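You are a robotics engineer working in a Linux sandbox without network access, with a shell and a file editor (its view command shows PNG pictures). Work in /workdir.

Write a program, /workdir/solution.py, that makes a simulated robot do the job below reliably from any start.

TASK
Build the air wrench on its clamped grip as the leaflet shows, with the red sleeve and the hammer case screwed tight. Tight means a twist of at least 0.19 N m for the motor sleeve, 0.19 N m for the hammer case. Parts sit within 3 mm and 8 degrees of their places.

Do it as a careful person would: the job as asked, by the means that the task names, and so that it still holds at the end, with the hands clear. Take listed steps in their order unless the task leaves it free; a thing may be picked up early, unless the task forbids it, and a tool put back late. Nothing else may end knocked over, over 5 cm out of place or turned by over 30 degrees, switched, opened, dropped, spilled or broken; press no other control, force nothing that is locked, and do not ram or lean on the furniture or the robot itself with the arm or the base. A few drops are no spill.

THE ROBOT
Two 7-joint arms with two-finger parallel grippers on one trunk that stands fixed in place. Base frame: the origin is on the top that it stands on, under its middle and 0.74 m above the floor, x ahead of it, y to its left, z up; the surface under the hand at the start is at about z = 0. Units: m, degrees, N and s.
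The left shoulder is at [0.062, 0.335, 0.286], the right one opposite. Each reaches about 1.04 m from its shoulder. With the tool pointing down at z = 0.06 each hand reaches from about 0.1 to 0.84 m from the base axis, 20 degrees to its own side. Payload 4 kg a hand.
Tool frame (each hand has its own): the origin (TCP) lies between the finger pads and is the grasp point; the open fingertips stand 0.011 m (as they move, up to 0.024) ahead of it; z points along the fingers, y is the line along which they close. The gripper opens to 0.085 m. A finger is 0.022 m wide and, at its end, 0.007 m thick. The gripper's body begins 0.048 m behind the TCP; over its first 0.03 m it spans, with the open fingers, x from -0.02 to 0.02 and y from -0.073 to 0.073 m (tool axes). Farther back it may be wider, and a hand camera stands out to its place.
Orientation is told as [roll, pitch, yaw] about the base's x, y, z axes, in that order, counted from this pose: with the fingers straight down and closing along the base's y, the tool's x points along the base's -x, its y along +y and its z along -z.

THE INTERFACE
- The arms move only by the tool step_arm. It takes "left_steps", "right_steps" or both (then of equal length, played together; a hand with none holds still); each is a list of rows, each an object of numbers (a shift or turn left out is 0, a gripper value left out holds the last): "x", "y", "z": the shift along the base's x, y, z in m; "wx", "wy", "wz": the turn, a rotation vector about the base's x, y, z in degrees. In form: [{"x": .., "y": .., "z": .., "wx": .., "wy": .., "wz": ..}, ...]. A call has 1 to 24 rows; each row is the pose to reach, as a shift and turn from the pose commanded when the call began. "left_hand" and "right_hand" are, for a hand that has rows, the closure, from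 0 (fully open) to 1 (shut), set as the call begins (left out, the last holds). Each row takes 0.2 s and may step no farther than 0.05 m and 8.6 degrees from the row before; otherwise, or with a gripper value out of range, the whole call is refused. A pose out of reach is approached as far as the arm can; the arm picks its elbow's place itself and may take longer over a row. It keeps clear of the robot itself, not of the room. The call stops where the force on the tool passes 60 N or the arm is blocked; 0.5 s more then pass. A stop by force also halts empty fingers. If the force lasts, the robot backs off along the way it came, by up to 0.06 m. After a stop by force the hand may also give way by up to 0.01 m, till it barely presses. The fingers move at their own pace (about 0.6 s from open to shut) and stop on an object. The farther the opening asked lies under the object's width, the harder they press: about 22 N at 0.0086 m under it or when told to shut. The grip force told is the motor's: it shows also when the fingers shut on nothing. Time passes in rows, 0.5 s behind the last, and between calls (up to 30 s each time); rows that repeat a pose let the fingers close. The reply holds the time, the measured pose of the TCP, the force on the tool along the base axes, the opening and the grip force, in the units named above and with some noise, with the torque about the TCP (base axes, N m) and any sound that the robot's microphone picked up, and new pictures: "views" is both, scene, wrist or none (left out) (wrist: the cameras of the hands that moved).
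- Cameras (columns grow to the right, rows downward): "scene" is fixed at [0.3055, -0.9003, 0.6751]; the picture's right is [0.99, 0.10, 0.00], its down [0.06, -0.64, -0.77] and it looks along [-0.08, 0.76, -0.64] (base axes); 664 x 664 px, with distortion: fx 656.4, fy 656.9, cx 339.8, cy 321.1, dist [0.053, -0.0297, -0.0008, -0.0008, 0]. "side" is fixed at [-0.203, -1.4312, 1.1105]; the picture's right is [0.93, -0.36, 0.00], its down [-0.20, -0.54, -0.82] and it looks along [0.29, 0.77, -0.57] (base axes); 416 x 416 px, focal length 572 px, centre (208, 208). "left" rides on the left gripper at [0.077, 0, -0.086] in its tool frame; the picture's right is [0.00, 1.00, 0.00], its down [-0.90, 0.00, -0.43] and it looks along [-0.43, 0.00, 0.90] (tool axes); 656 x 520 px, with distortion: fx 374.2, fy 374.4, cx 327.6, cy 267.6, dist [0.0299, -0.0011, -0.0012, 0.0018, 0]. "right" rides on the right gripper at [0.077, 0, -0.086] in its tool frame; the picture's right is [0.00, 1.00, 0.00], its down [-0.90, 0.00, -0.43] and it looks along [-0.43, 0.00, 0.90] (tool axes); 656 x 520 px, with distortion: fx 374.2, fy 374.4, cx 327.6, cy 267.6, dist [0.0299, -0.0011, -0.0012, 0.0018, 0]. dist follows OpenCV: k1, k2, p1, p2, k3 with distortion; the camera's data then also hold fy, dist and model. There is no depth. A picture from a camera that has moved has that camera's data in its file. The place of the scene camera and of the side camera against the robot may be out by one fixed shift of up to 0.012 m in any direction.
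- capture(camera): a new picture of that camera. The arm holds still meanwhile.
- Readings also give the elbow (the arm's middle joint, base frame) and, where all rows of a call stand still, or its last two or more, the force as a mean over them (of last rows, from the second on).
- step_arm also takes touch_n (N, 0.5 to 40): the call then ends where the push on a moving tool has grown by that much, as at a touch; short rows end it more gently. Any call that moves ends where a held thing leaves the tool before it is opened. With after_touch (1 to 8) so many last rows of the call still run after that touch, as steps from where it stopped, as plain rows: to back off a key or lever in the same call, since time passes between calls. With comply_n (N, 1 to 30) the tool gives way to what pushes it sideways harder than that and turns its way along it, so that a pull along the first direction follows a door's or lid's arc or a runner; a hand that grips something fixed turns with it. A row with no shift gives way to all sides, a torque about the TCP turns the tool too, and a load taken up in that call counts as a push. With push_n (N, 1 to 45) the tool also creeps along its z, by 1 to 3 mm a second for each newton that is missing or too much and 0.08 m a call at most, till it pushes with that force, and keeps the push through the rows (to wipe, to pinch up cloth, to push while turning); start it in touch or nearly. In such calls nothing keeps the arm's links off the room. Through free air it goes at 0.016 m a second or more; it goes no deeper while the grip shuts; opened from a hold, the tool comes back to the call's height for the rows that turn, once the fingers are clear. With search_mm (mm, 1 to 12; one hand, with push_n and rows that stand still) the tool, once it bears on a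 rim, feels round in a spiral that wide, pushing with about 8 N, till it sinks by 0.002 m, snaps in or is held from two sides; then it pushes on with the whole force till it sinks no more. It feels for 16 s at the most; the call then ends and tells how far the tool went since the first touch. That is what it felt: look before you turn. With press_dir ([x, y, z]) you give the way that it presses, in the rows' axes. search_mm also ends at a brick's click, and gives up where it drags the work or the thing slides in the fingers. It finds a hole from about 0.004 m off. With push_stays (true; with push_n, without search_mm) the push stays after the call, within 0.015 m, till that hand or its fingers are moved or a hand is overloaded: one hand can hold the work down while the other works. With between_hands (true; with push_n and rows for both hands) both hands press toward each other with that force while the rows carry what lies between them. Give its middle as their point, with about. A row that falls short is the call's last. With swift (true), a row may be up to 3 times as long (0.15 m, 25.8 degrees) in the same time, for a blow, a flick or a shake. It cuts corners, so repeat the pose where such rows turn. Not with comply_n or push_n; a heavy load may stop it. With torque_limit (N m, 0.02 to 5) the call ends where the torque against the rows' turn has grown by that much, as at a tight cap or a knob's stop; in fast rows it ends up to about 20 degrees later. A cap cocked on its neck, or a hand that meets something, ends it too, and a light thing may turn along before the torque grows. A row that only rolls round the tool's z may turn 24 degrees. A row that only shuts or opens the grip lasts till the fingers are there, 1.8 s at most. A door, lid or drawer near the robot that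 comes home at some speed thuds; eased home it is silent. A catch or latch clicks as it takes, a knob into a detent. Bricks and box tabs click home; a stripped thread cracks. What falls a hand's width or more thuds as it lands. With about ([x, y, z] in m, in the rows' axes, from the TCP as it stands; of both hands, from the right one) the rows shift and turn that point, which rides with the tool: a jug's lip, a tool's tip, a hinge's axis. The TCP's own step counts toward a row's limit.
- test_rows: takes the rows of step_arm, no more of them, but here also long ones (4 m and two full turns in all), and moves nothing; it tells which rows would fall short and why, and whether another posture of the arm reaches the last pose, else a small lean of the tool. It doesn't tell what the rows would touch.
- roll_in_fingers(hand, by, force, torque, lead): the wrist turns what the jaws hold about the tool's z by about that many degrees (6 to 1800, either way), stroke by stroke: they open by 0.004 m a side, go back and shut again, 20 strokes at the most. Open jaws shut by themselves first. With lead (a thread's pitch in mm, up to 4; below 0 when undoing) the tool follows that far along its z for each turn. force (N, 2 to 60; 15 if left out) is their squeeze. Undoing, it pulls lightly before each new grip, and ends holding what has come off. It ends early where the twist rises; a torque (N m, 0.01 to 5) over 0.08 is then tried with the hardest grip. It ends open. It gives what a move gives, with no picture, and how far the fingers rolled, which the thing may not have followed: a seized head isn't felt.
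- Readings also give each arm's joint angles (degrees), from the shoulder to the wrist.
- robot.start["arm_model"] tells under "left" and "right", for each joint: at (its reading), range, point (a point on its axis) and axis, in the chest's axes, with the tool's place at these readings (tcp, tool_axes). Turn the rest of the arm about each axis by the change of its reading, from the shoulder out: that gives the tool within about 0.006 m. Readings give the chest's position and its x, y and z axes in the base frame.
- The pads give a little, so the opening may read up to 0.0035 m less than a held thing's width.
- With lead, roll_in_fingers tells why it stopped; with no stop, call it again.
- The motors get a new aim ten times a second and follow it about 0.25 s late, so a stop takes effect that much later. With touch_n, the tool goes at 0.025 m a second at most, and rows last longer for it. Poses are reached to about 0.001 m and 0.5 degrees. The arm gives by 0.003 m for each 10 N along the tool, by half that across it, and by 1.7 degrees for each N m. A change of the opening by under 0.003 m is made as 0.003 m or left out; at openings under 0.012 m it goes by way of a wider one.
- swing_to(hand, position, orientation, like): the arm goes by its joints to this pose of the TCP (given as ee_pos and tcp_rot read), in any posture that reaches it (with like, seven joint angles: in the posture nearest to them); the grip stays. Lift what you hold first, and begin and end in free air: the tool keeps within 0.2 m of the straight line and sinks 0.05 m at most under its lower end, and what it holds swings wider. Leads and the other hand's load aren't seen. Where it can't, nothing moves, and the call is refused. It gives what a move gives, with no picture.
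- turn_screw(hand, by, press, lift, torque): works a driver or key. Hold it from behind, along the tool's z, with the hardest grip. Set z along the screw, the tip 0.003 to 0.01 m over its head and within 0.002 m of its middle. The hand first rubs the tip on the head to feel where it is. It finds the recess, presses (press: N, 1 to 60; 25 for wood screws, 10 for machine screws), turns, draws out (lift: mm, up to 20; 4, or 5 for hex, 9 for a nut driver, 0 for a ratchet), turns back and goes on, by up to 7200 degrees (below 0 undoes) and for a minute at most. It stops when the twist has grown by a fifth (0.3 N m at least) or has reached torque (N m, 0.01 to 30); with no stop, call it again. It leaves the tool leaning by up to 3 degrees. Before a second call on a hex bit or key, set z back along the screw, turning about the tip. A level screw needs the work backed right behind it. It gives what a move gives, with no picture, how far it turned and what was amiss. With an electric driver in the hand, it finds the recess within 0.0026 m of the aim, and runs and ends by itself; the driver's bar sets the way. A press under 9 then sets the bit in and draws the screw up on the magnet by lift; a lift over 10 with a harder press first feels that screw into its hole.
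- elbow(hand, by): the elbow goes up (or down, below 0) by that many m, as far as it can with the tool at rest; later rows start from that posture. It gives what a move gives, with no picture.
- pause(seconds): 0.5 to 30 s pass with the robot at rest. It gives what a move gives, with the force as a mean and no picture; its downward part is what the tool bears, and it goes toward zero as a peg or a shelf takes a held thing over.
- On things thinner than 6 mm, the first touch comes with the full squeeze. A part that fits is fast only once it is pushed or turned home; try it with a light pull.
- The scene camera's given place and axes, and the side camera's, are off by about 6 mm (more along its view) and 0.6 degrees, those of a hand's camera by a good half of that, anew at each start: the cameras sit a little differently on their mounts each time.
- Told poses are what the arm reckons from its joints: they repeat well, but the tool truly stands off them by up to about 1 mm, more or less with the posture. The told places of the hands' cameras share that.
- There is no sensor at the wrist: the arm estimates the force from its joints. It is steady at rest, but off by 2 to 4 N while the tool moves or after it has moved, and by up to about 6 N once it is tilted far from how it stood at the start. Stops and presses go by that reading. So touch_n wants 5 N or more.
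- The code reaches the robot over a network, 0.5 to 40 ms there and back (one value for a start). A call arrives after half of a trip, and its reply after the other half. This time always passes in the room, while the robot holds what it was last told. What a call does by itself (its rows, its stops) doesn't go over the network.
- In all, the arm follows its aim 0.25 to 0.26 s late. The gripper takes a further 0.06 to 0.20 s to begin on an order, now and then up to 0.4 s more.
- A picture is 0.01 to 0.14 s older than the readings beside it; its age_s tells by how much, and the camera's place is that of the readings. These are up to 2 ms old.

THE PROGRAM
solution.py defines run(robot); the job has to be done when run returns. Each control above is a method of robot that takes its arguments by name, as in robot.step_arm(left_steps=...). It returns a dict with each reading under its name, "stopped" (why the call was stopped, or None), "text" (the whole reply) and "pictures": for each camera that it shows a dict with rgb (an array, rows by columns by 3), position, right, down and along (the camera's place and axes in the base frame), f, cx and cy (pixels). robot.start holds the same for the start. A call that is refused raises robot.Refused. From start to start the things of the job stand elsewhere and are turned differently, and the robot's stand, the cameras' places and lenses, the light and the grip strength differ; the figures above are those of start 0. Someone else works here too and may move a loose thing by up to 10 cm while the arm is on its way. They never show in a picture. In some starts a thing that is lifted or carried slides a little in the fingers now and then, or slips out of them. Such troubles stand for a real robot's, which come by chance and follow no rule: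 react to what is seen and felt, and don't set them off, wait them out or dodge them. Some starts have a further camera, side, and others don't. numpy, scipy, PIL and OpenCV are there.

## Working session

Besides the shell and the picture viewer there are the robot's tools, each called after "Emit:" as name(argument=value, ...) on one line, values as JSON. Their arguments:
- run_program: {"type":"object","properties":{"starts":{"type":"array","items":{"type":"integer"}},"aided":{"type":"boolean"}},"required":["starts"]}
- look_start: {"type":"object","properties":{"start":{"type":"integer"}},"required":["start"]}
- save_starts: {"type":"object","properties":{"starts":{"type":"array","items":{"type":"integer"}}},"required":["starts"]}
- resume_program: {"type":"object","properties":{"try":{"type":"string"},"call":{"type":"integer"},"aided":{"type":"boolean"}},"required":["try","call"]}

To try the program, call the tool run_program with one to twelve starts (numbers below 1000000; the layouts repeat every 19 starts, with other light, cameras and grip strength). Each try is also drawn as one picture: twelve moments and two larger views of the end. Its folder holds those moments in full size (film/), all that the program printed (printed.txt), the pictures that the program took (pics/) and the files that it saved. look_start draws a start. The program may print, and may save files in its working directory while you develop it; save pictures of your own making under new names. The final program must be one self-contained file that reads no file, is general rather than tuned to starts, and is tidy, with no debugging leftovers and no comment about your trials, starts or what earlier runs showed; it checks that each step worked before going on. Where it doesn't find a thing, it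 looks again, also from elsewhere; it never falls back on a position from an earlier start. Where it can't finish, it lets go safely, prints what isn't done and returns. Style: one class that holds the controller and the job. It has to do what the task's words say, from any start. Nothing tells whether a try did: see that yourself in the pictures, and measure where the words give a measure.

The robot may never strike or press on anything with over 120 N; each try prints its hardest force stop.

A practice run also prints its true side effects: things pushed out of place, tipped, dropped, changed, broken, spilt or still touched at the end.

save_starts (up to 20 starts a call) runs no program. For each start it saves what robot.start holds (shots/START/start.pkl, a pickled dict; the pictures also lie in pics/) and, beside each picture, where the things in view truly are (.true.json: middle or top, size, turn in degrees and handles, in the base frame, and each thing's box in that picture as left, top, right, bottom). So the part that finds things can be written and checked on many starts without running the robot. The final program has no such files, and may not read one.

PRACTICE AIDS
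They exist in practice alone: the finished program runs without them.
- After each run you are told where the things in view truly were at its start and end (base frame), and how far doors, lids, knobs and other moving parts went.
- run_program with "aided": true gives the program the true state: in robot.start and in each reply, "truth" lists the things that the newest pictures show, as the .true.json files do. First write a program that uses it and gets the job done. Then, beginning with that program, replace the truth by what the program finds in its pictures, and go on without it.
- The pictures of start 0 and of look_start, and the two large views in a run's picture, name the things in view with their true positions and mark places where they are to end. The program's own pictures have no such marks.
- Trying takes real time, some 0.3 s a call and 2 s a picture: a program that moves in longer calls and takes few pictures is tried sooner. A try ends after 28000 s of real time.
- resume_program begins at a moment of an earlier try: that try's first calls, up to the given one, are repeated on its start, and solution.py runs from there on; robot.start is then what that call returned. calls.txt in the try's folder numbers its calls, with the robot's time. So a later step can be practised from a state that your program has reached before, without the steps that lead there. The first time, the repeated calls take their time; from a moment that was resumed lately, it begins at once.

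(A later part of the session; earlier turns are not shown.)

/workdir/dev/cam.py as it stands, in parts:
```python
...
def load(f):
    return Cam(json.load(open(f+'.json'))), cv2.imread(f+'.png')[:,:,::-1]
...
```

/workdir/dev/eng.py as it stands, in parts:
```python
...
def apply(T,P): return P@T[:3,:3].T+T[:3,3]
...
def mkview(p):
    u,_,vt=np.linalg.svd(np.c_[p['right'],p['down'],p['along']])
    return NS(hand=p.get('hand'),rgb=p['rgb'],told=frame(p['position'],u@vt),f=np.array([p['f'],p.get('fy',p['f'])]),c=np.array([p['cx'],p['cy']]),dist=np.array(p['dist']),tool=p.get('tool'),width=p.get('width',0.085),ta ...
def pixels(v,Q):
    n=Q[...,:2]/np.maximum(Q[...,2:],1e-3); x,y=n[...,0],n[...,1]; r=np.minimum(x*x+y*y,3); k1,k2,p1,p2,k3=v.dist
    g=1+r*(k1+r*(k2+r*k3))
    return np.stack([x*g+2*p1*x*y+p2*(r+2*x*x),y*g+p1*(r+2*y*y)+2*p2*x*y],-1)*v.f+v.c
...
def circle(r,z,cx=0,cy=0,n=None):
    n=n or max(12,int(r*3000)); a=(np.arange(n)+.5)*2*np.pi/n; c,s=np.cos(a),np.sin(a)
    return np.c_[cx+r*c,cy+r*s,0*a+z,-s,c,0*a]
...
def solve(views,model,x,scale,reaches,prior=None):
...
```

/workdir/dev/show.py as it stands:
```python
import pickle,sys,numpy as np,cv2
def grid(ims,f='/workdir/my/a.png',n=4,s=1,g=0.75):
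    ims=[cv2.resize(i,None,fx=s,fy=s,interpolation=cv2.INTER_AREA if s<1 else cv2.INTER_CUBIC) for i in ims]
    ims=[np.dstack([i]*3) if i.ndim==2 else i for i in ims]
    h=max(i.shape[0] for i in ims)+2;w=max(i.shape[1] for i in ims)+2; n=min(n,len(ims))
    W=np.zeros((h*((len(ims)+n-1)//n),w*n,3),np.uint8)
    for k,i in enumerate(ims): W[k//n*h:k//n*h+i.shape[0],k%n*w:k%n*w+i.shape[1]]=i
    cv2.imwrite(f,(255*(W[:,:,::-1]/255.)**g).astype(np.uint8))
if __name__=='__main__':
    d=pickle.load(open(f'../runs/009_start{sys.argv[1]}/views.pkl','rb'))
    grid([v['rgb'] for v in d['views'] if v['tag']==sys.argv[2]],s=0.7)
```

View /workdir/my/a.png

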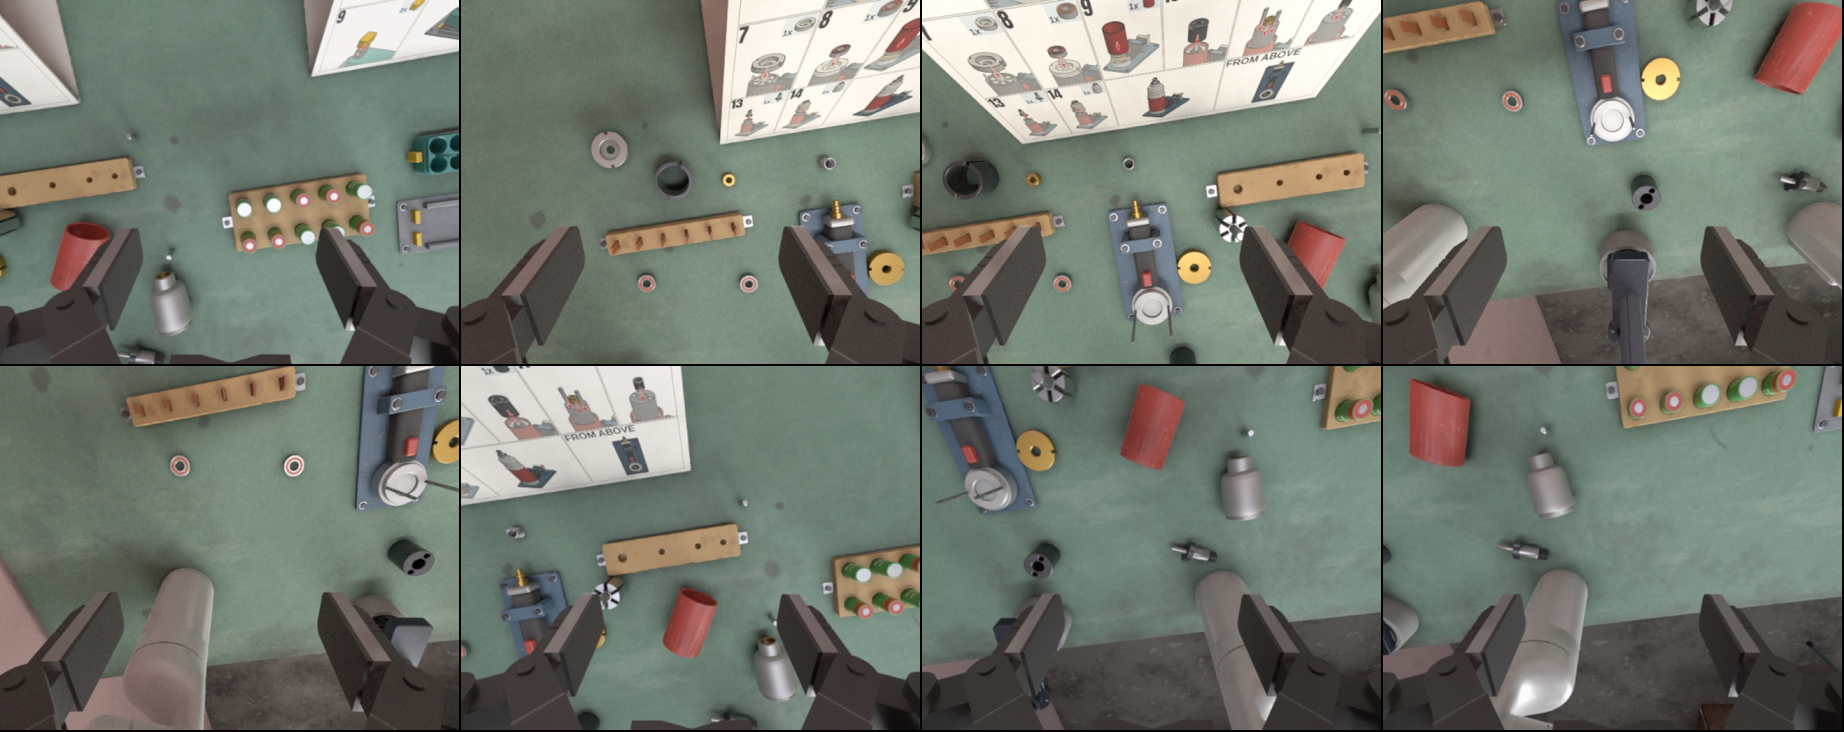

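```bash
cd /workdir/dev; python3 - <<'E'
from show import *
d=pickle.load(open('../runs/009_start3/views.pkl','rb'))
grid([v['rgb'] for v in d['views'] if v['tag']=='cal' and v['hand']=='right'],n=3,s=1)
E
```

```text
(no output)
```

View /workdir/my/a.png

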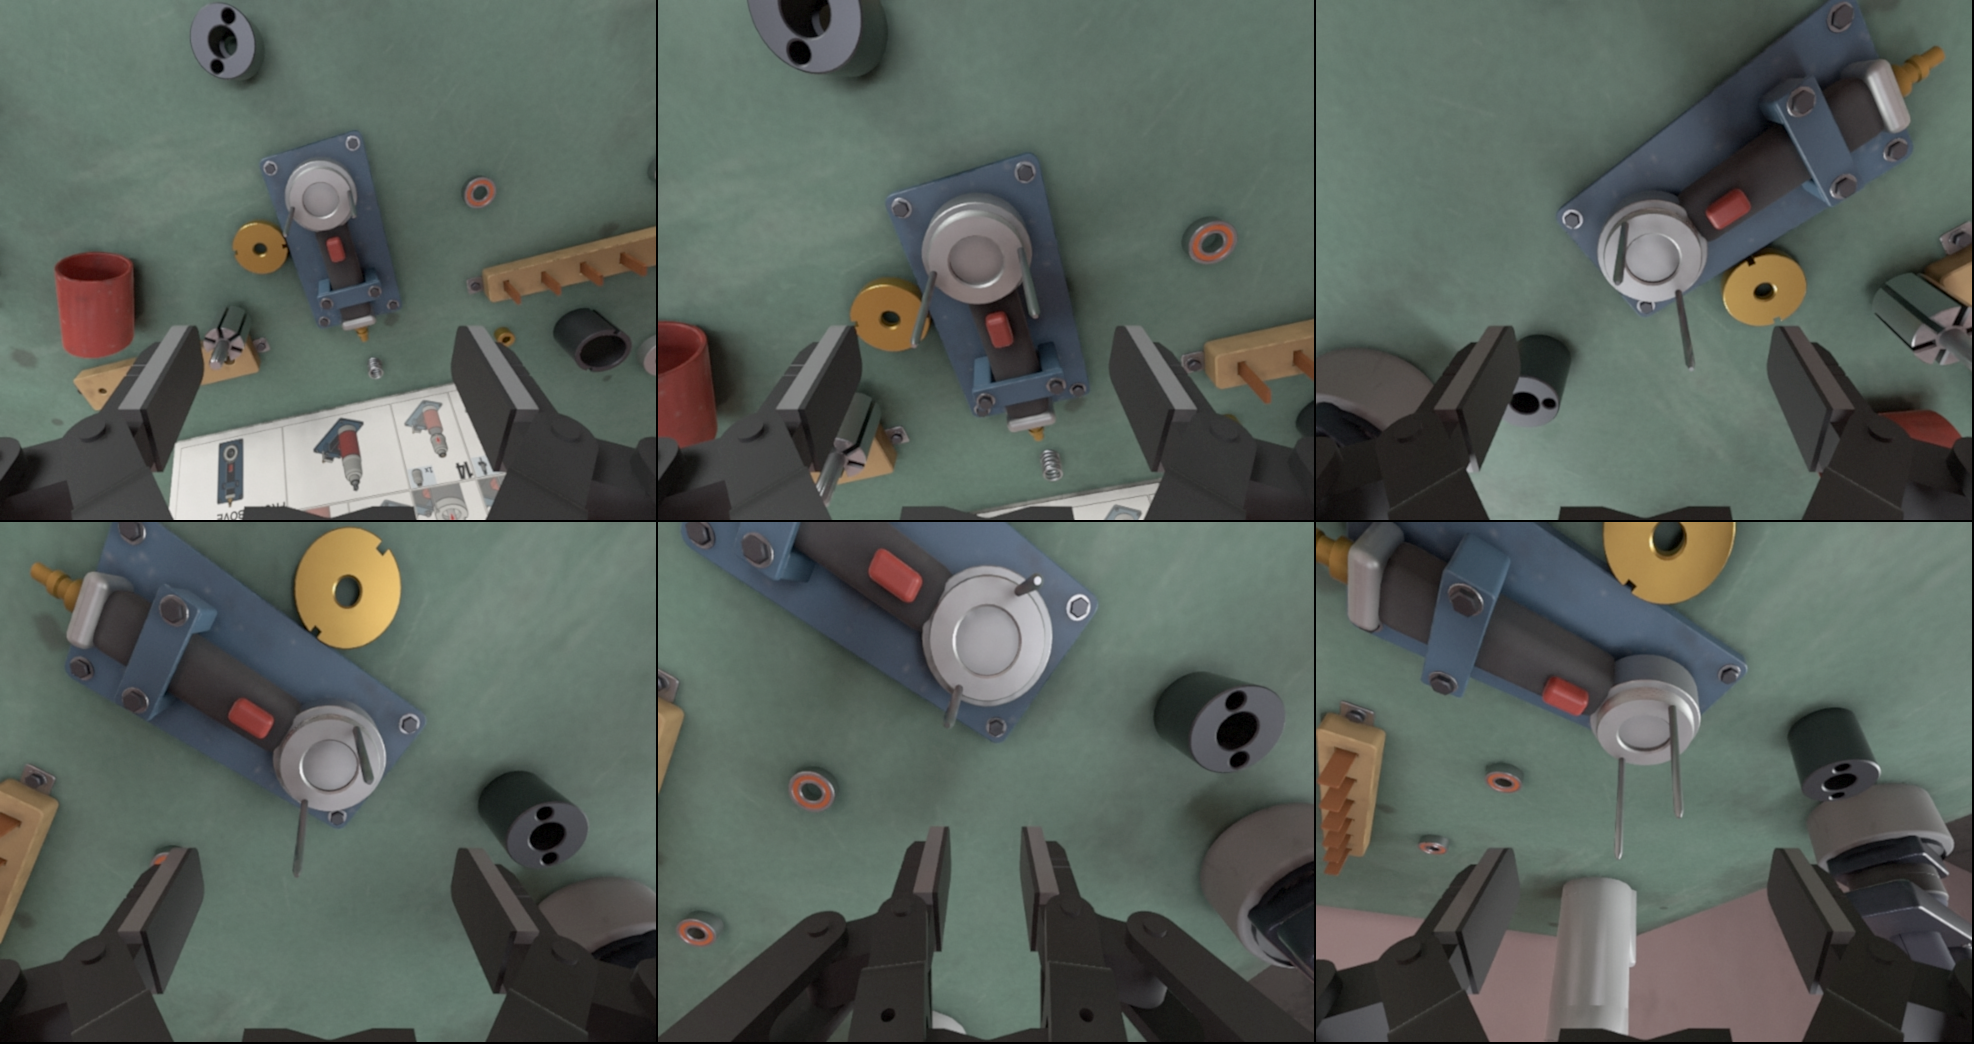

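```bash
cd /workdir/dev; python3 - <<'E'
from show import *
ims=[]
for st in (3,5,8):
  d=pickle.load(open(f'../runs/009_start{st}/views.pkl','rb'))
  from eng import *
  V=[mkview(v) for v in d['views'] if v['tag']=='cal' and v['hand']=='right']
  for k in (4,5):
    v=V[k]; u=pixels(v,apply(inv(v.told),d['F']+[0.003,0,0.03])).astype(int)
    ims.append(v.rgb[max(0,u[1]-75):u[1]+75,u[0]-75:u[0]+75])
grid(ims[::2]+ims[1::2],n=3,s=3.5,g=1)
E
```

```text
(no output)
```

View /workdir/my/a.png

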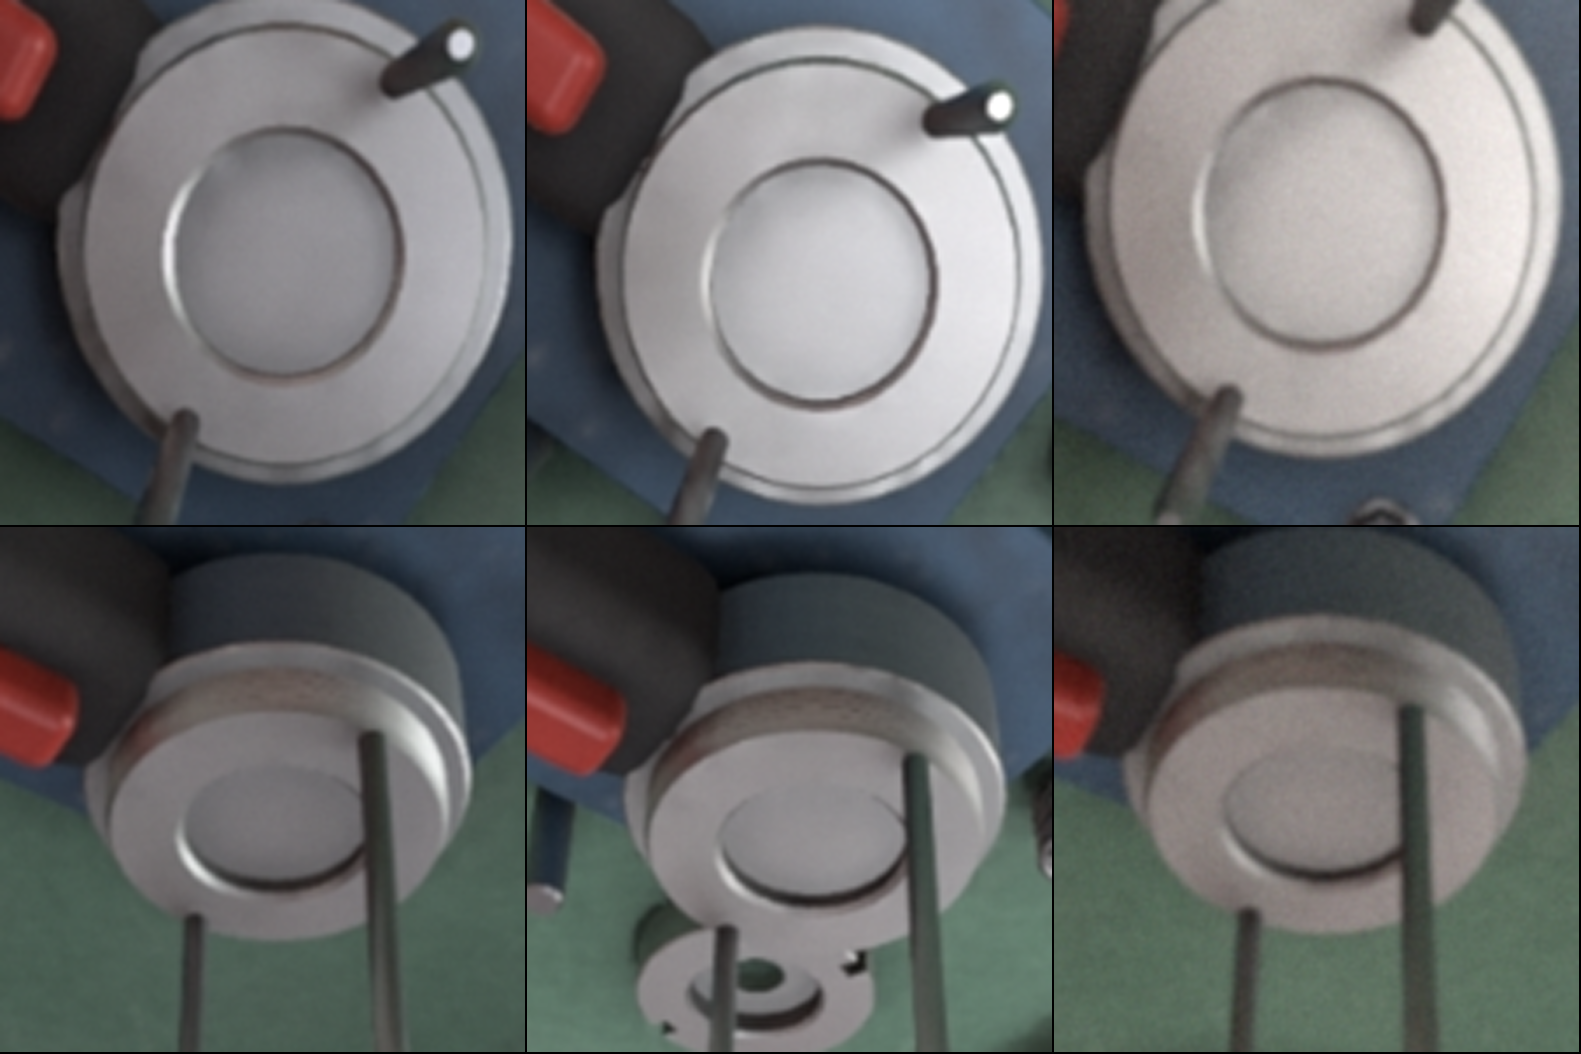

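```bash
mkdir -p /workdir/src; cd /workdir/src; cat > 00_base.py <<'E'
"""Builds the air wrench on its clamped grip, part by part, as the leaflet shows.

The hand cameras are calibrated on the grip, every part is found and measured by
fitting its edges, and each step is looked at before the next one begins.
Shapes are written in millimetres; everything else is in m, degrees and N.
"""
import math
from types import SimpleNamespace as Record

import cv2
import numpy as np
from numpy.linalg import inv, norm
from scipy.spatial.transform import Rotation

MM = 0.001
X, Y, Z = np.eye(3)
DOWN = np.diag([-1.0, 1.0, -1.0])
HANDS = ("left", "right")


# ---------------------------------------------------------------- geometry

def unit(v):
    return v / (norm(v, axis=-1, keepdims=True) + 1e-12)


def turn(axis, degrees):
    return Rotation.from_rotvec(np.multiply.outer(np.radians(degrees), axis)).as_matrix()


def rotvec(R):
    return Rotation.from_matrix(R).as_rotvec(degrees=True)


def frame(p=(0, 0, 0), R=np.eye(3)):
    T = np.eye(4)
    T[:3, :3], T[:3, 3] = R, p
    return T


def spin(degrees):
    return frame(R=turn(Z, degrees))


def shifted(T, by):
    return frame(T[:3, 3] + by, T[:3, :3])


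def apply(T, points):
    return np.asarray(points, float) @ T[:3, :3].T + T[:3, 3]


def wrap(degrees, period=360):
    return (degrees + period / 2) % period - period / 2


def bearing_of(v):
    return math.degrees(math.atan2(v[1], v[0]))


def angle_between(a, b):
    return math.degrees(math.acos(np.clip(unit(a) @ unit(b), -1, 1)))


def corners(low, high):
    return np.array([[x, y, z] for x in (low[0], high[0]) for y in (low[1], high[1])
                     for z in (low[2], high[2])], float)


def ring(radius, z, x=0, y=0):
    """Edge samples (point, tangent) of a level circle."""
    count = int(np.clip(radius * 2.6, 14, 60))
    a = (np.arange(count) + 0.5) * 2 * np.pi / count
    c, s = np.cos(a), np.sin(a)
    return np.c_[(x + radius * c) * MM, (y + radius * s) * MM, 0 * a + z * MM, -s, c, 0 * a]


def line(a, b, count=None):
    """Edge samples (point, tangent) of a straight edge."""
    a, b = np.array(a, float), np.array(b, float)
    count = count or int(np.clip(norm(b - a) / 2, 3, 24))
    along = (np.arange(count) + 0.5) / count
    return np.c_[(a + np.outer(along, b - a)) * MM, np.tile(unit(b - a), (count, 1))]


def tube(outer, bottom, top, inner=0, x=0, y=0):
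    return outer, bottom, top, inner, x, y


def flanks(body, eye):
    """The two straight outlines of a tube as seen from a point."""
    radius, bottom, top, _, x, y = body
    to_eye = eye[:2] / MM - [x, y]
    half = math.acos(min(1.0, radius / (norm(to_eye) + 1e-9)))
    feet = [(x + radius * math.cos(a), y + radius * math.sin(a))
            for a in math.atan2(to_eye[1], to_eye[0]) + np.array([-half, half])]
    return np.vstack([line((*foot, bottom), (*foot, top)) for foot in feet])


def hidden(tubes, points, eye):
    """Which points lie behind one of the tubes."""
    if not len(tubes):
        return np.zeros(len(points), bool)
    outer, bottom, top, inner, x, y = np.array(tubes, float).T * MM
    skin = 0.3 * MM
    ray = eye - points
    rise = np.where(abs(ray[:, 2:]) < 1e-9, 1e-9, ray[:, 2:])
    a, b = (bottom + skin - points[:, 2:]) / rise, (top - skin - points[:, 2:]) / rise
    enter, leave = np.maximum(np.minimum(a, b), 0), np.minimum(np.maximum(a, b), 1)
    px, py = points[:, :1] - x, points[:, 1:2] - y

    def radius(t):
        return np.hypot(px + t * ray[:, :1], py + t * ray[:, 1:2])

    flat = (ray[:, :2] ** 2).sum(1, keepdims=True) + 1e-12
    nearest = np.clip(-(px * ray[:, :1] + py * ray[:, 1:2]) / flat, enter, leave)
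    in_wall = (inner == 0) | (np.maximum(radius(enter), radius(leave)) > inner + skin)
    return ((enter < leave) & (radius(nearest) < outer - skin) & in_wall).any(1)


def sample(image, uv, mode=cv2.INTER_LINEAR):
    uv = np.asarray(uv, np.float32)
    return cv2.remap(image, uv[..., 0], uv[..., 1], mode)


def robust_step(J, residual, weight, state, scale):
    """One reweighted least-squares step; the parameters have unit priors about -state."""
    step = np.zeros(J.shape[1])
    for _ in range(5):
        w = weight / (1 + ((residual - J @ step) / scale) ** 2)
        step = np.linalg.solve(J.T @ (J * w[:, None]) + np.eye(len(step)),
                               J.T @ (w * residual) - state)
    return step


E
cat > 10_shapes.py <<'E'
# ------------------------------------------------------------------ shapes

def shape(tubes, edges, sides=None, **facts):
    """A body for the cameras: tubes that hide, fixed edges, and tubes with straight outlines."""
    return Record(tubes=tubes, edges=np.vstack(edges), sides=tubes if sides is None else sides,
                  **facts)


def fingertip(width):
    """How far the fingertips stand ahead of the TCP at this opening."""
    return 0.0109 + 0.94 * (math.sqrt(0.05715 ** 2 - (width / 2 - 0.0049) ** 2) - 0.043)


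def finger_hulls(width):
    """Convex pieces of the gripper that its own camera sees, in the tool frame."""
    tip, gap = fingertip(width), width / 2
    hulls = [corners((-0.02, -0.042, -0.08), (0.02, 0.042, -0.048))]
    for side in ([1, 1, 1], [1, -1, 1]):
        link = np.vstack([corners((-0.015, gap + 0.005, tip - 0.052), (0.015, gap + 0.032, tip - 0.042)),
                          corners((-0.02, 0.005, -0.09), (0.02, 0.072, -0.07))])
        hulls += [corners((-0.011, gap, tip - 0.038), (0.011, gap + 0.0075, tip)) * side,
                  corners((-0.011, gap, tip - 0.045), (0.011, gap + 0.0135, tip - 0.007)) * side,
                  link * side]
    return hulls


E
cat > 30_vision.py <<'E'
    # -------------------------------------------------------------- pictures

    def make_view(self, picture, hand, tool, width):
        u, _, vt = np.linalg.svd(np.c_[picture["right"], picture["down"], picture["along"]])
        view = Record(hand=hand, tool=tool, width=width, rgb=np.asarray(picture["rgb"]),
                      told=frame(picture["position"], u @ vt),
                      focal=np.array([picture["f"], picture.get("fy", picture["f"])]),
                      centre=np.array([picture["cx"], picture["cy"]]),
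                      dist=np.array(picture.get("dist", np.zeros(5))), edges=None)
        view.soft = cv2.GaussianBlur(view.rgb.astype(np.float32), (0, 0), 0.6)
        view.free = np.full(view.rgb.shape[:2], 1, np.uint8)
        for hull in finger_hulls(width):
            outline = self.project(view, apply(tool, hull)).clip(-3000, 3000).astype(np.int32)
            cv2.fillConvexPoly(view.free, cv2.convexHull(outline), 0)
        view.free = cv2.erode(view.free, np.ones((7, 7), np.uint8), borderValue=0)
        return view

    def camera(self, view):
        return view.told @ self.mount[view.hand]

    def project(self, view, points):
        seen = apply(inv(self.camera(view)), points)
        depth = np.maximum(seen[..., 2], 1e-3)
        x, y = seen[..., 0] / depth, seen[..., 1] / depth
        k1, k2, p1, p2, k3 = view.dist
        r = np.minimum(x * x + y * y, 3)
        gain = 1 + r * (k1 + r * (k2 + r * k3))
        return np.stack([x * gain + 2 * p1 * x * y + p2 * (r + 2 * x * x),
                         y * gain + p1 * (r + 2 * y * y) + 2 * p2 * x * y], -1) * view.focal + view.centre

    def outline(self, view, body, T, screens=(), on_hand=False):
        """The edges of a body that a view shows: points, pixels and normals in the picture."""
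        eye = self.camera(view)[:3, 3]
        local_eye = apply(inv(T), eye)
        samples = np.vstack([body.edges] + [flanks(side, local_eye) for side in body.sides])
        samples = samples[~hidden(body.tubes, samples[:, :3], local_eye)]
        points = apply(T, samples[:, :3])
        uv = self.project(view, points)
        tangent = self.project(view, points + 1e-4 * samples[:, 3:] @ T[:3, :3].T) - uv
        keep = norm(tangent, axis=1) > 0.25 * np.median(norm(tangent, axis=1)) if len(uv) else []
        if len(uv) and not on_hand:
            keep &= sample(view.free, uv[None], cv2.INTER_NEAREST)[0] > 0
        for other, place in screens:
            keep &= ~hidden(other.tubes, apply(inv(place), points), apply(inv(place), eye))
        return points[keep], uv[keep], unit(tangent[keep])[:, ::-1] * [1, -1]

    @staticmethod
    def find_edges(view, uv, normal, reach):
        """Offset (pixels) along each normal to the nearest clear edge, and how clear it is."""
        steps = np.arange(-reach - 1, reach + 1.01, 0.5)
        across = uv[:, None] + steps[None, :, None] * normal[:, None]
        aside = (normal[:, ::-1] * [1, -1])[:, None]
        profile = sum(sample(view.soft, across + k * aside) for k in (-1, 0, 1)) / 3
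        slope = norm(profile[:, 2:] - profile[:, :-2], axis=2)
        contrast = slope / (profile[:, 1:-1].mean(2) + 25)
        steps = steps[1:-1]
        peak = (slope[:, 1:-1] >= slope[:, 2:]) & (slope[:, 1:-1] > slope[:, :-2])
        merit = peak * np.sqrt(contrast[:, 1:-1]) * np.exp(-(steps[1:-1] / reach) ** 2)
        row, best = np.arange(len(uv)), merit.argmax(1) + 1
        a, b, c = (slope[row, best + k] for k in (-1, 0, 1))
        found = merit.max(1) > 0
        offset = steps[best] + 0.25 * (a - c) / np.minimum(a - 2 * b + c, -1e-6)
        return offset * found, np.clip(contrast[row, best] / 0.1 - 0.15, 0, 1) * found

    @staticmethod
    def edge_maps(view):
        """Edge strength in eight directions, less the local clutter."""
        if view.edges is None:
            dx, dy = (cv2.Sobel(view.soft, cv2.CV_32F, *order, scale=0.125) for order in ((1, 0), (0, 1)))
            level = view.soft.mean(2) + 25
            maps = []
            for a in np.arange(8) * np.pi / 8:
                c, s = math.cos(a), math.sin(a)
                net = (norm(dx * c + dy * s, axis=2) - 0.8 * norm(dy * c - dx * s, axis=2)) / level
                strength = cv2.GaussianBlur(np.sqrt(np.clip(net / 0.16 - 0.08, 0, 1)), (0, 0), 0.7)
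                maps.append(((strength - 0.7 * cv2.blur(strength, (13, 13))) * view.free * 127).astype(np.int8))
            view.edges = np.array(maps)
        return view.edges

    def edge_votes(self, view, uv, normal):
        """Summed edge strength for an outline at many trial places (uv: trials x points x 2)."""
        maps = self.edge_maps(view)
        way = np.round(np.arctan2(normal[:, 1], normal[:, 0]) / np.pi * 8).astype(int) % 8
        column = np.round(uv[..., 0]).astype(int).clip(0, maps.shape[2] - 1)
        row = np.round(uv[..., 1]).astype(int).clip(0, maps.shape[1] - 1)
        return maps[way, row, column].sum(-1) / 127

    def best_shift(self, view, uv, normal, span):
        steps = np.arange(-span, span + 1)
        shifts = np.stack(np.meshgrid(steps, steps), -1).reshape(-1, 2)
        return shifts[self.edge_votes(view, uv + shifts[:, None], normal).argmax()]

    def edge_rows(self, view, body, T, reach, screens=(), span=0, on_hand=False):
        """Linearised edge offsets by a twist of the body (base axes) and of the camera's mount."""
        points, uv, normal = self.outline(view, body, T, screens, on_hand)
        if len(uv) < 4:
            return np.zeros((0, 6)), np.zeros((0, 6)), np.zeros(0), np.zeros(0)
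        shift = self.best_shift(view, uv, normal, span) if span else np.zeros(2)
        offset, weight = self.find_edges(view, uv + shift, normal, reach)
        camera = self.camera(view)
        seen = apply(inv(camera), points)
        gain = normal * view.focal / seen[:, 2:]
        gain = np.c_[gain, -(gain * seen[:, :2]).sum(1) / seen[:, 2]]
        world = gain @ camera[:3, :3].T
        by_body = np.c_[world, np.cross(points - T[:3, 3], world) * np.pi / 180]
        by_mount = -np.c_[gain, np.cross(seen, gain) * np.pi / 180]
        return by_body, by_mount, offset + normal @ shift, weight

E
cd ../dev; cat > build.py <<'E'
import glob,os,sys
def text(): return ''.join(open(f).read() for f in sorted(glob.glob('/workdir/src/*.py')))
if __name__=='__main__':
    open('/workdir/dev/sol.py','w').write(text())
E
cat > ../src/20_class.py <<'E'
class Builder:
E
python3 build.py; cat > dimfit.py <<'E'
from sol import *
import pickle,sys
from show import grid
np.set_printoptions(precision=2,suppress=True,linewidth=170)
def mk():
    b=Builder.__new__(Builder); b.mount={h:np.eye(4) for h in HANDS}; return b
def vs(b,d,tag,h=None): return [b.make_view(p,p['hand'],p['tool'],p['width']) for p in d['views'] if p['tag']==tag and h in(None,p['hand'])]
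def nud(x): return frame(x[:3],Rotation.from_rotvec(x[3:],degrees=True).as_matrix())
def twist(T,x): return frame(T[:3,3]+x[:3],Rotation.from_rotvec(x[3:],degrees=True).as_matrix()@T[:3,:3])
def draw(b,v,body,T,s=3,reach=2,pad=12,**kw):
    P,uv,n=b.outline(v,body,T,**kw); off,w=b.find_edges(v,uv,n,reach)
    box=np.r_[uv.min(0)-pad,uv.max(0)+pad].astype(int).clip(0,[655,519,655,519])
    im=cv2.resize(v.rgb[box[1]:box[3],box[0]:box[2]],None,fx=s,fy=s,interpolation=cv2.INTER_CUBIC)
    for p,k,o in zip((uv-box[:2]+.5)*s-.5,w,off): cv2.circle(im,(int(p[0]*8),int(p[1]*8)),7,(0,255,255) if k>0.4 and abs(o)<0.8 else (255,0,255),-1,cv2.LINE_AA,3)
    return im
def dimstep(b,fn,D,items,reach,keys=None,**kw):
    "items: (view,T). returns normal-equation rows for dims by finite differences"
    keys=keys or list(D); Js,rs,ws=[],[],[]
    for v,T in items:
        eye=apply(inv(T),b.camera(v)[:3,3])
        def S(D):
            body=fn(Record(**D)); return np.vstack([body.edges]+[flanks(s,eye) for s in body.sides]),body
        s0,body=S(D); P=apply(T,s0[:,:3]); uv=b.project(v,P); n=unit(b.project(v,P+1e-4*s0[:,3:]@T[:3,:3].T)-uv)[:,::-1]*[1,-1]
        ok=~hidden(body.tubes,s0[:,:3],eye)
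        if not kw.get('on_hand'): ok&=sample(v.free,uv[None],cv2.INTER_NEAREST)[0]>0
        if ok.sum()<3: continue
        off,w=b.find_edges(v,uv[ok],n[ok],reach); J=[]
        for k in keys:
            for e in(1e-4,-1e-4):
                s1=S({**D,k:D[k]+e})[0]
                if len(s1)==len(s0): break
            J.append(((b.project(v,apply(T,s1[:,:3]))-uv)*n).sum(1)[ok]/e)
        Js.append(np.array(J).T); rs.append(off); ws.append(w)
    return np.vstack(Js),np.concatenate(rs),np.concatenate(ws)
E
cat > calfix.py <<'E'
from dimfit import *
D=dict(pz=6,x0=-41,hy=45.7,bx0=-32.3,bx1=130,by=36.8,br=5.5,bz=7,baser=30,basez=30,bossr=26.8,bossz=38,pockr=15.2,dy=24,dr=2,cx=110,cy=24,cz=42,cr=6.5)
def fix(d):
    tubes=[tube(d.baser,0,d.basez),tube(d.bossr,0,d.bossz-4),tube(d.bossr,d.bossz-4,d.bossz,d.pockr)]+[tube(d.dr,d.bossz,100,0,0,s*d.dy) for s in(1,-1)]
    tubes+=[tube(17,0,32,0,x) for x in range(40,150,12)]+[tube(11,0,40,0,110,y) for y in(-24,0,24)]
    E=[ring(d.baser,d.basez),ring(d.bossr,d.bossz),ring(d.pockr,d.bossz)]
    E+=[ring(d.br,d.bz,x,s*d.by) for x in(d.bx0,d.bx1) for s in(1,-1)]+[ring(d.cr,d.cz,d.cx,s*d.cy) for s in(1,-1)]
    E+=[line([-35,s*d.hy,d.pz],[125,s*d.hy,d.pz]) for s in(1,-1)]+[line([d.x0,-35,d.pz],[d.x0,35,d.pz])]
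    return shape(tubes,E,[tube(d.dr,41,93,0,0,s*d.dy) for s in(1,-1)])
P=dict(x=11,y0=42.6,y1=50.1,z1=10.9,z0=-27)
def pads(d):
    E=[]
    for s in(1,-1):
        E+=[line((d.x,s*d.y0,d.z0+2),(d.x,s*d.y0,d.z1-1)),line((d.x,s*d.y1,d.z0+2),(d.x,s*d.y1,d.z1-1)),line((d.x,s*(d.y0+1),d.z1),(d.x,s*(d.y1-1),d.z1),8),line((d.x,s*(d.y0+1),d.z0),(d.x,s*(d.y1-1),d.z0),8),
            line((1-d.x,s*d.y0,d.z1),(d.x-1,s*d.y0,d.z1)),line((-d.x,s*d.y0,d.z0+12),(-d.x,s*d.y0,d.z1-1))]
    return shape([],E)
SIG=np.r_[[0.01]*2,0.001,0.1,0.1,5,[0.003]*3,[0.4]*3]
def calib(b,V,T,body,plan,pad=None):
    h=V[0].hand; st=np.zeros(12)
    for reach,span in plan:
        rows=[b.edge_rows(v,body,T,reach,span=span) for v in V]
        if pad is not None:
            r=b.edge_rows(V[0],pad,V[0].tool,reach,on_hand=True); rows.append((0*r[0],*r[1:]))
        A,B,r,w=(np.concatenate(x) for x in zip(*rows))
        d=robust_step(np.c_[A,B]*SIG,r,w,st,0.3*reach+0.5*span); st+=d; d=d*SIG
        T=twist(T,d[:6]); b.mount[h]=b.mount[h]@nud(d[6:])
    return T,np.median(abs(r[w>.4]))
if __name__=='__main__':
  sets=[]
  for st in range(8):
    d=pickle.load(open(f'../runs/009_start{st}/views.pkl','rb')); b=mk()
    for h in HANDS:
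        V=vs(b,d,'cal',h); T=frame(d['F']+[0.003,0,0],turn(Z,9))
        T,m=calib(b,V,T,fix(Record(**D)),[(3,25),(3,10),(3,0),(2,0)])
        for v in V: v.edges=None
        sets.append([b,V,T])
  for reach in(4,3,3,2,2,2,1.5,1.5,1.5):
    R=[dimstep(b,fix,D,[(v,T) for v in V],reach) for b,V,T in sets]
    J,r,w=(np.concatenate(x) for x in zip(*R)); d=robust_step(J*0.3,r,w,np.zeros(len(D)),0.3*reach)*0.3
    D={k:round(float(D[k]+x),2) for k,x in zip(D,d)}; ms=[]
    for s in sets: s[2],m=calib(s[0],s[1],s[2],fix(Record(**D)),[(reach,0)]*2); ms.append(m)
  print(D); print(np.array(ms))
  for b,V,T in sets: M=b.mount[V[0].hand]; print(T[:3,3]*1e3,rotvec(T[:3,:3]),M[:3,3]*1e3,rotvec(M[:3,:3]))
  pickle.dump([(b.mount,T) for b,V,T in sets],open('cal8.pkl','wb'))
  b,V,T=sets[7]; grid([draw(b,V[k],fix(Record(**D)),T,2.5) for k in(3,5)]+[draw(b,V[0],pads(Record(**P)),V[0].tool,2,on_hand=True)],n=2)
E
time python3 calfix.py
```

```text
{'pz': 5.43, 'x0': -39.92, 'hy': 45.77, 'bx0': -31.94, 'bx1': 129.76, 'by': 36.87, 'br': 5.19, 'bz': 7.63, 'baser': 29.89, 'basez': 31.38, 'bossr': 26.55, 'bossz': 38.0, 'pockr': 15.32, 'dy': 24.06, 'dr': 1.96, 'cx': 109.81, 'cy': 23.51, 'cz': 41.45, 'cr': 6.54}
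[0.32 0.36 0.35 0.33 0.32 0.35 0.34 0.37 0.32 0.38 0.39 0.32 0.34 0.32 0.39 0.34]
[ 302.96 -125.53    2.32] [-0.01  0.1   8.95] [ 0.19  1.41 -2.44] [ 0.5   0.13 -0.13]
[ 302.1  -123.53    0.44] [-0.2   0.08  8.87] [-2.23 -1.62 -3.35] [-0.22  0.03 -0.01]
[ 302.81 -124.11    1.24] [-0.08  0.07  8.79] [ 0.16 -0.06  0.32] [0.26 0.07 0.27]
[ 301.79 -125.33    0.71] [0.01 0.08 8.72] [ 2.95 -2.95  4.35] [-0.31 -0.11 -0.45]
[251.28  24.51  -4.53] [-0.15  0.12  8.86] [ 3.96 -1.61 -4.23] [0.1  0.55 0.09]
[253.14  26.2    0.82] [ 0.16 -0.04  9.21] [-3.31  0.15 -3.14] [-0.41  0.08  0.07]
[252.29  24.03   2.38] [-0.14  0.24  9.2 ] [3.24 2.6  7.32] [-0.46  0.32 -0.2 ]
[252.71  26.26   2.11] [-0.05  0.24  8.9 ] [-0.78 -0.45 -5.72] [-0.37  0.42 -0.12]
[252.76 -74.61   0.02] [-0.11 -0.01  9.06] [ 2.44 -4.47  1.09] [ 0.    0.07 -0.17]
[251.34 -75.9    2.16] [-0.1   0.1   8.98] [-0.16  0.05  3.62] [-0.13  0.2   0.33]
[202.05 -23.88   4.4 ] [-0.34  0.37  8.47] [ 0.05 -3.36  0.59] [-0.23 -0.29  0.54]
[201.07 -25.66   0.48] [-0.24  0.1   8.94] [ 0.33 -2.48 -7.05] [-0.04  0.49  0.12]
[ 303.03 -125.22    2.73] [ 0.26 -0.18  9.19] [-0.54  2.15  3.01] [ 0.35  0.16 -0.52]
[ 303.63 -122.68    0.52] [ 0.12 -0.07  8.8 ] [-0.13 -0.2   2.68] [-0.21 -0.19  0.12]
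[251.23  26.76   2.56] [ 0.16 -0.08  9.25] [ 0.2   0.92 -0.23] [ 0.23  0.51 -0.21]
[251.71  23.71   3.  ] [0.02 0.06 8.94] [-2.01  4.81 -4.04] [0.18 0.12 0.33]
real	0m22.578s
user	0m23.131s
sys	0m0.588s
```

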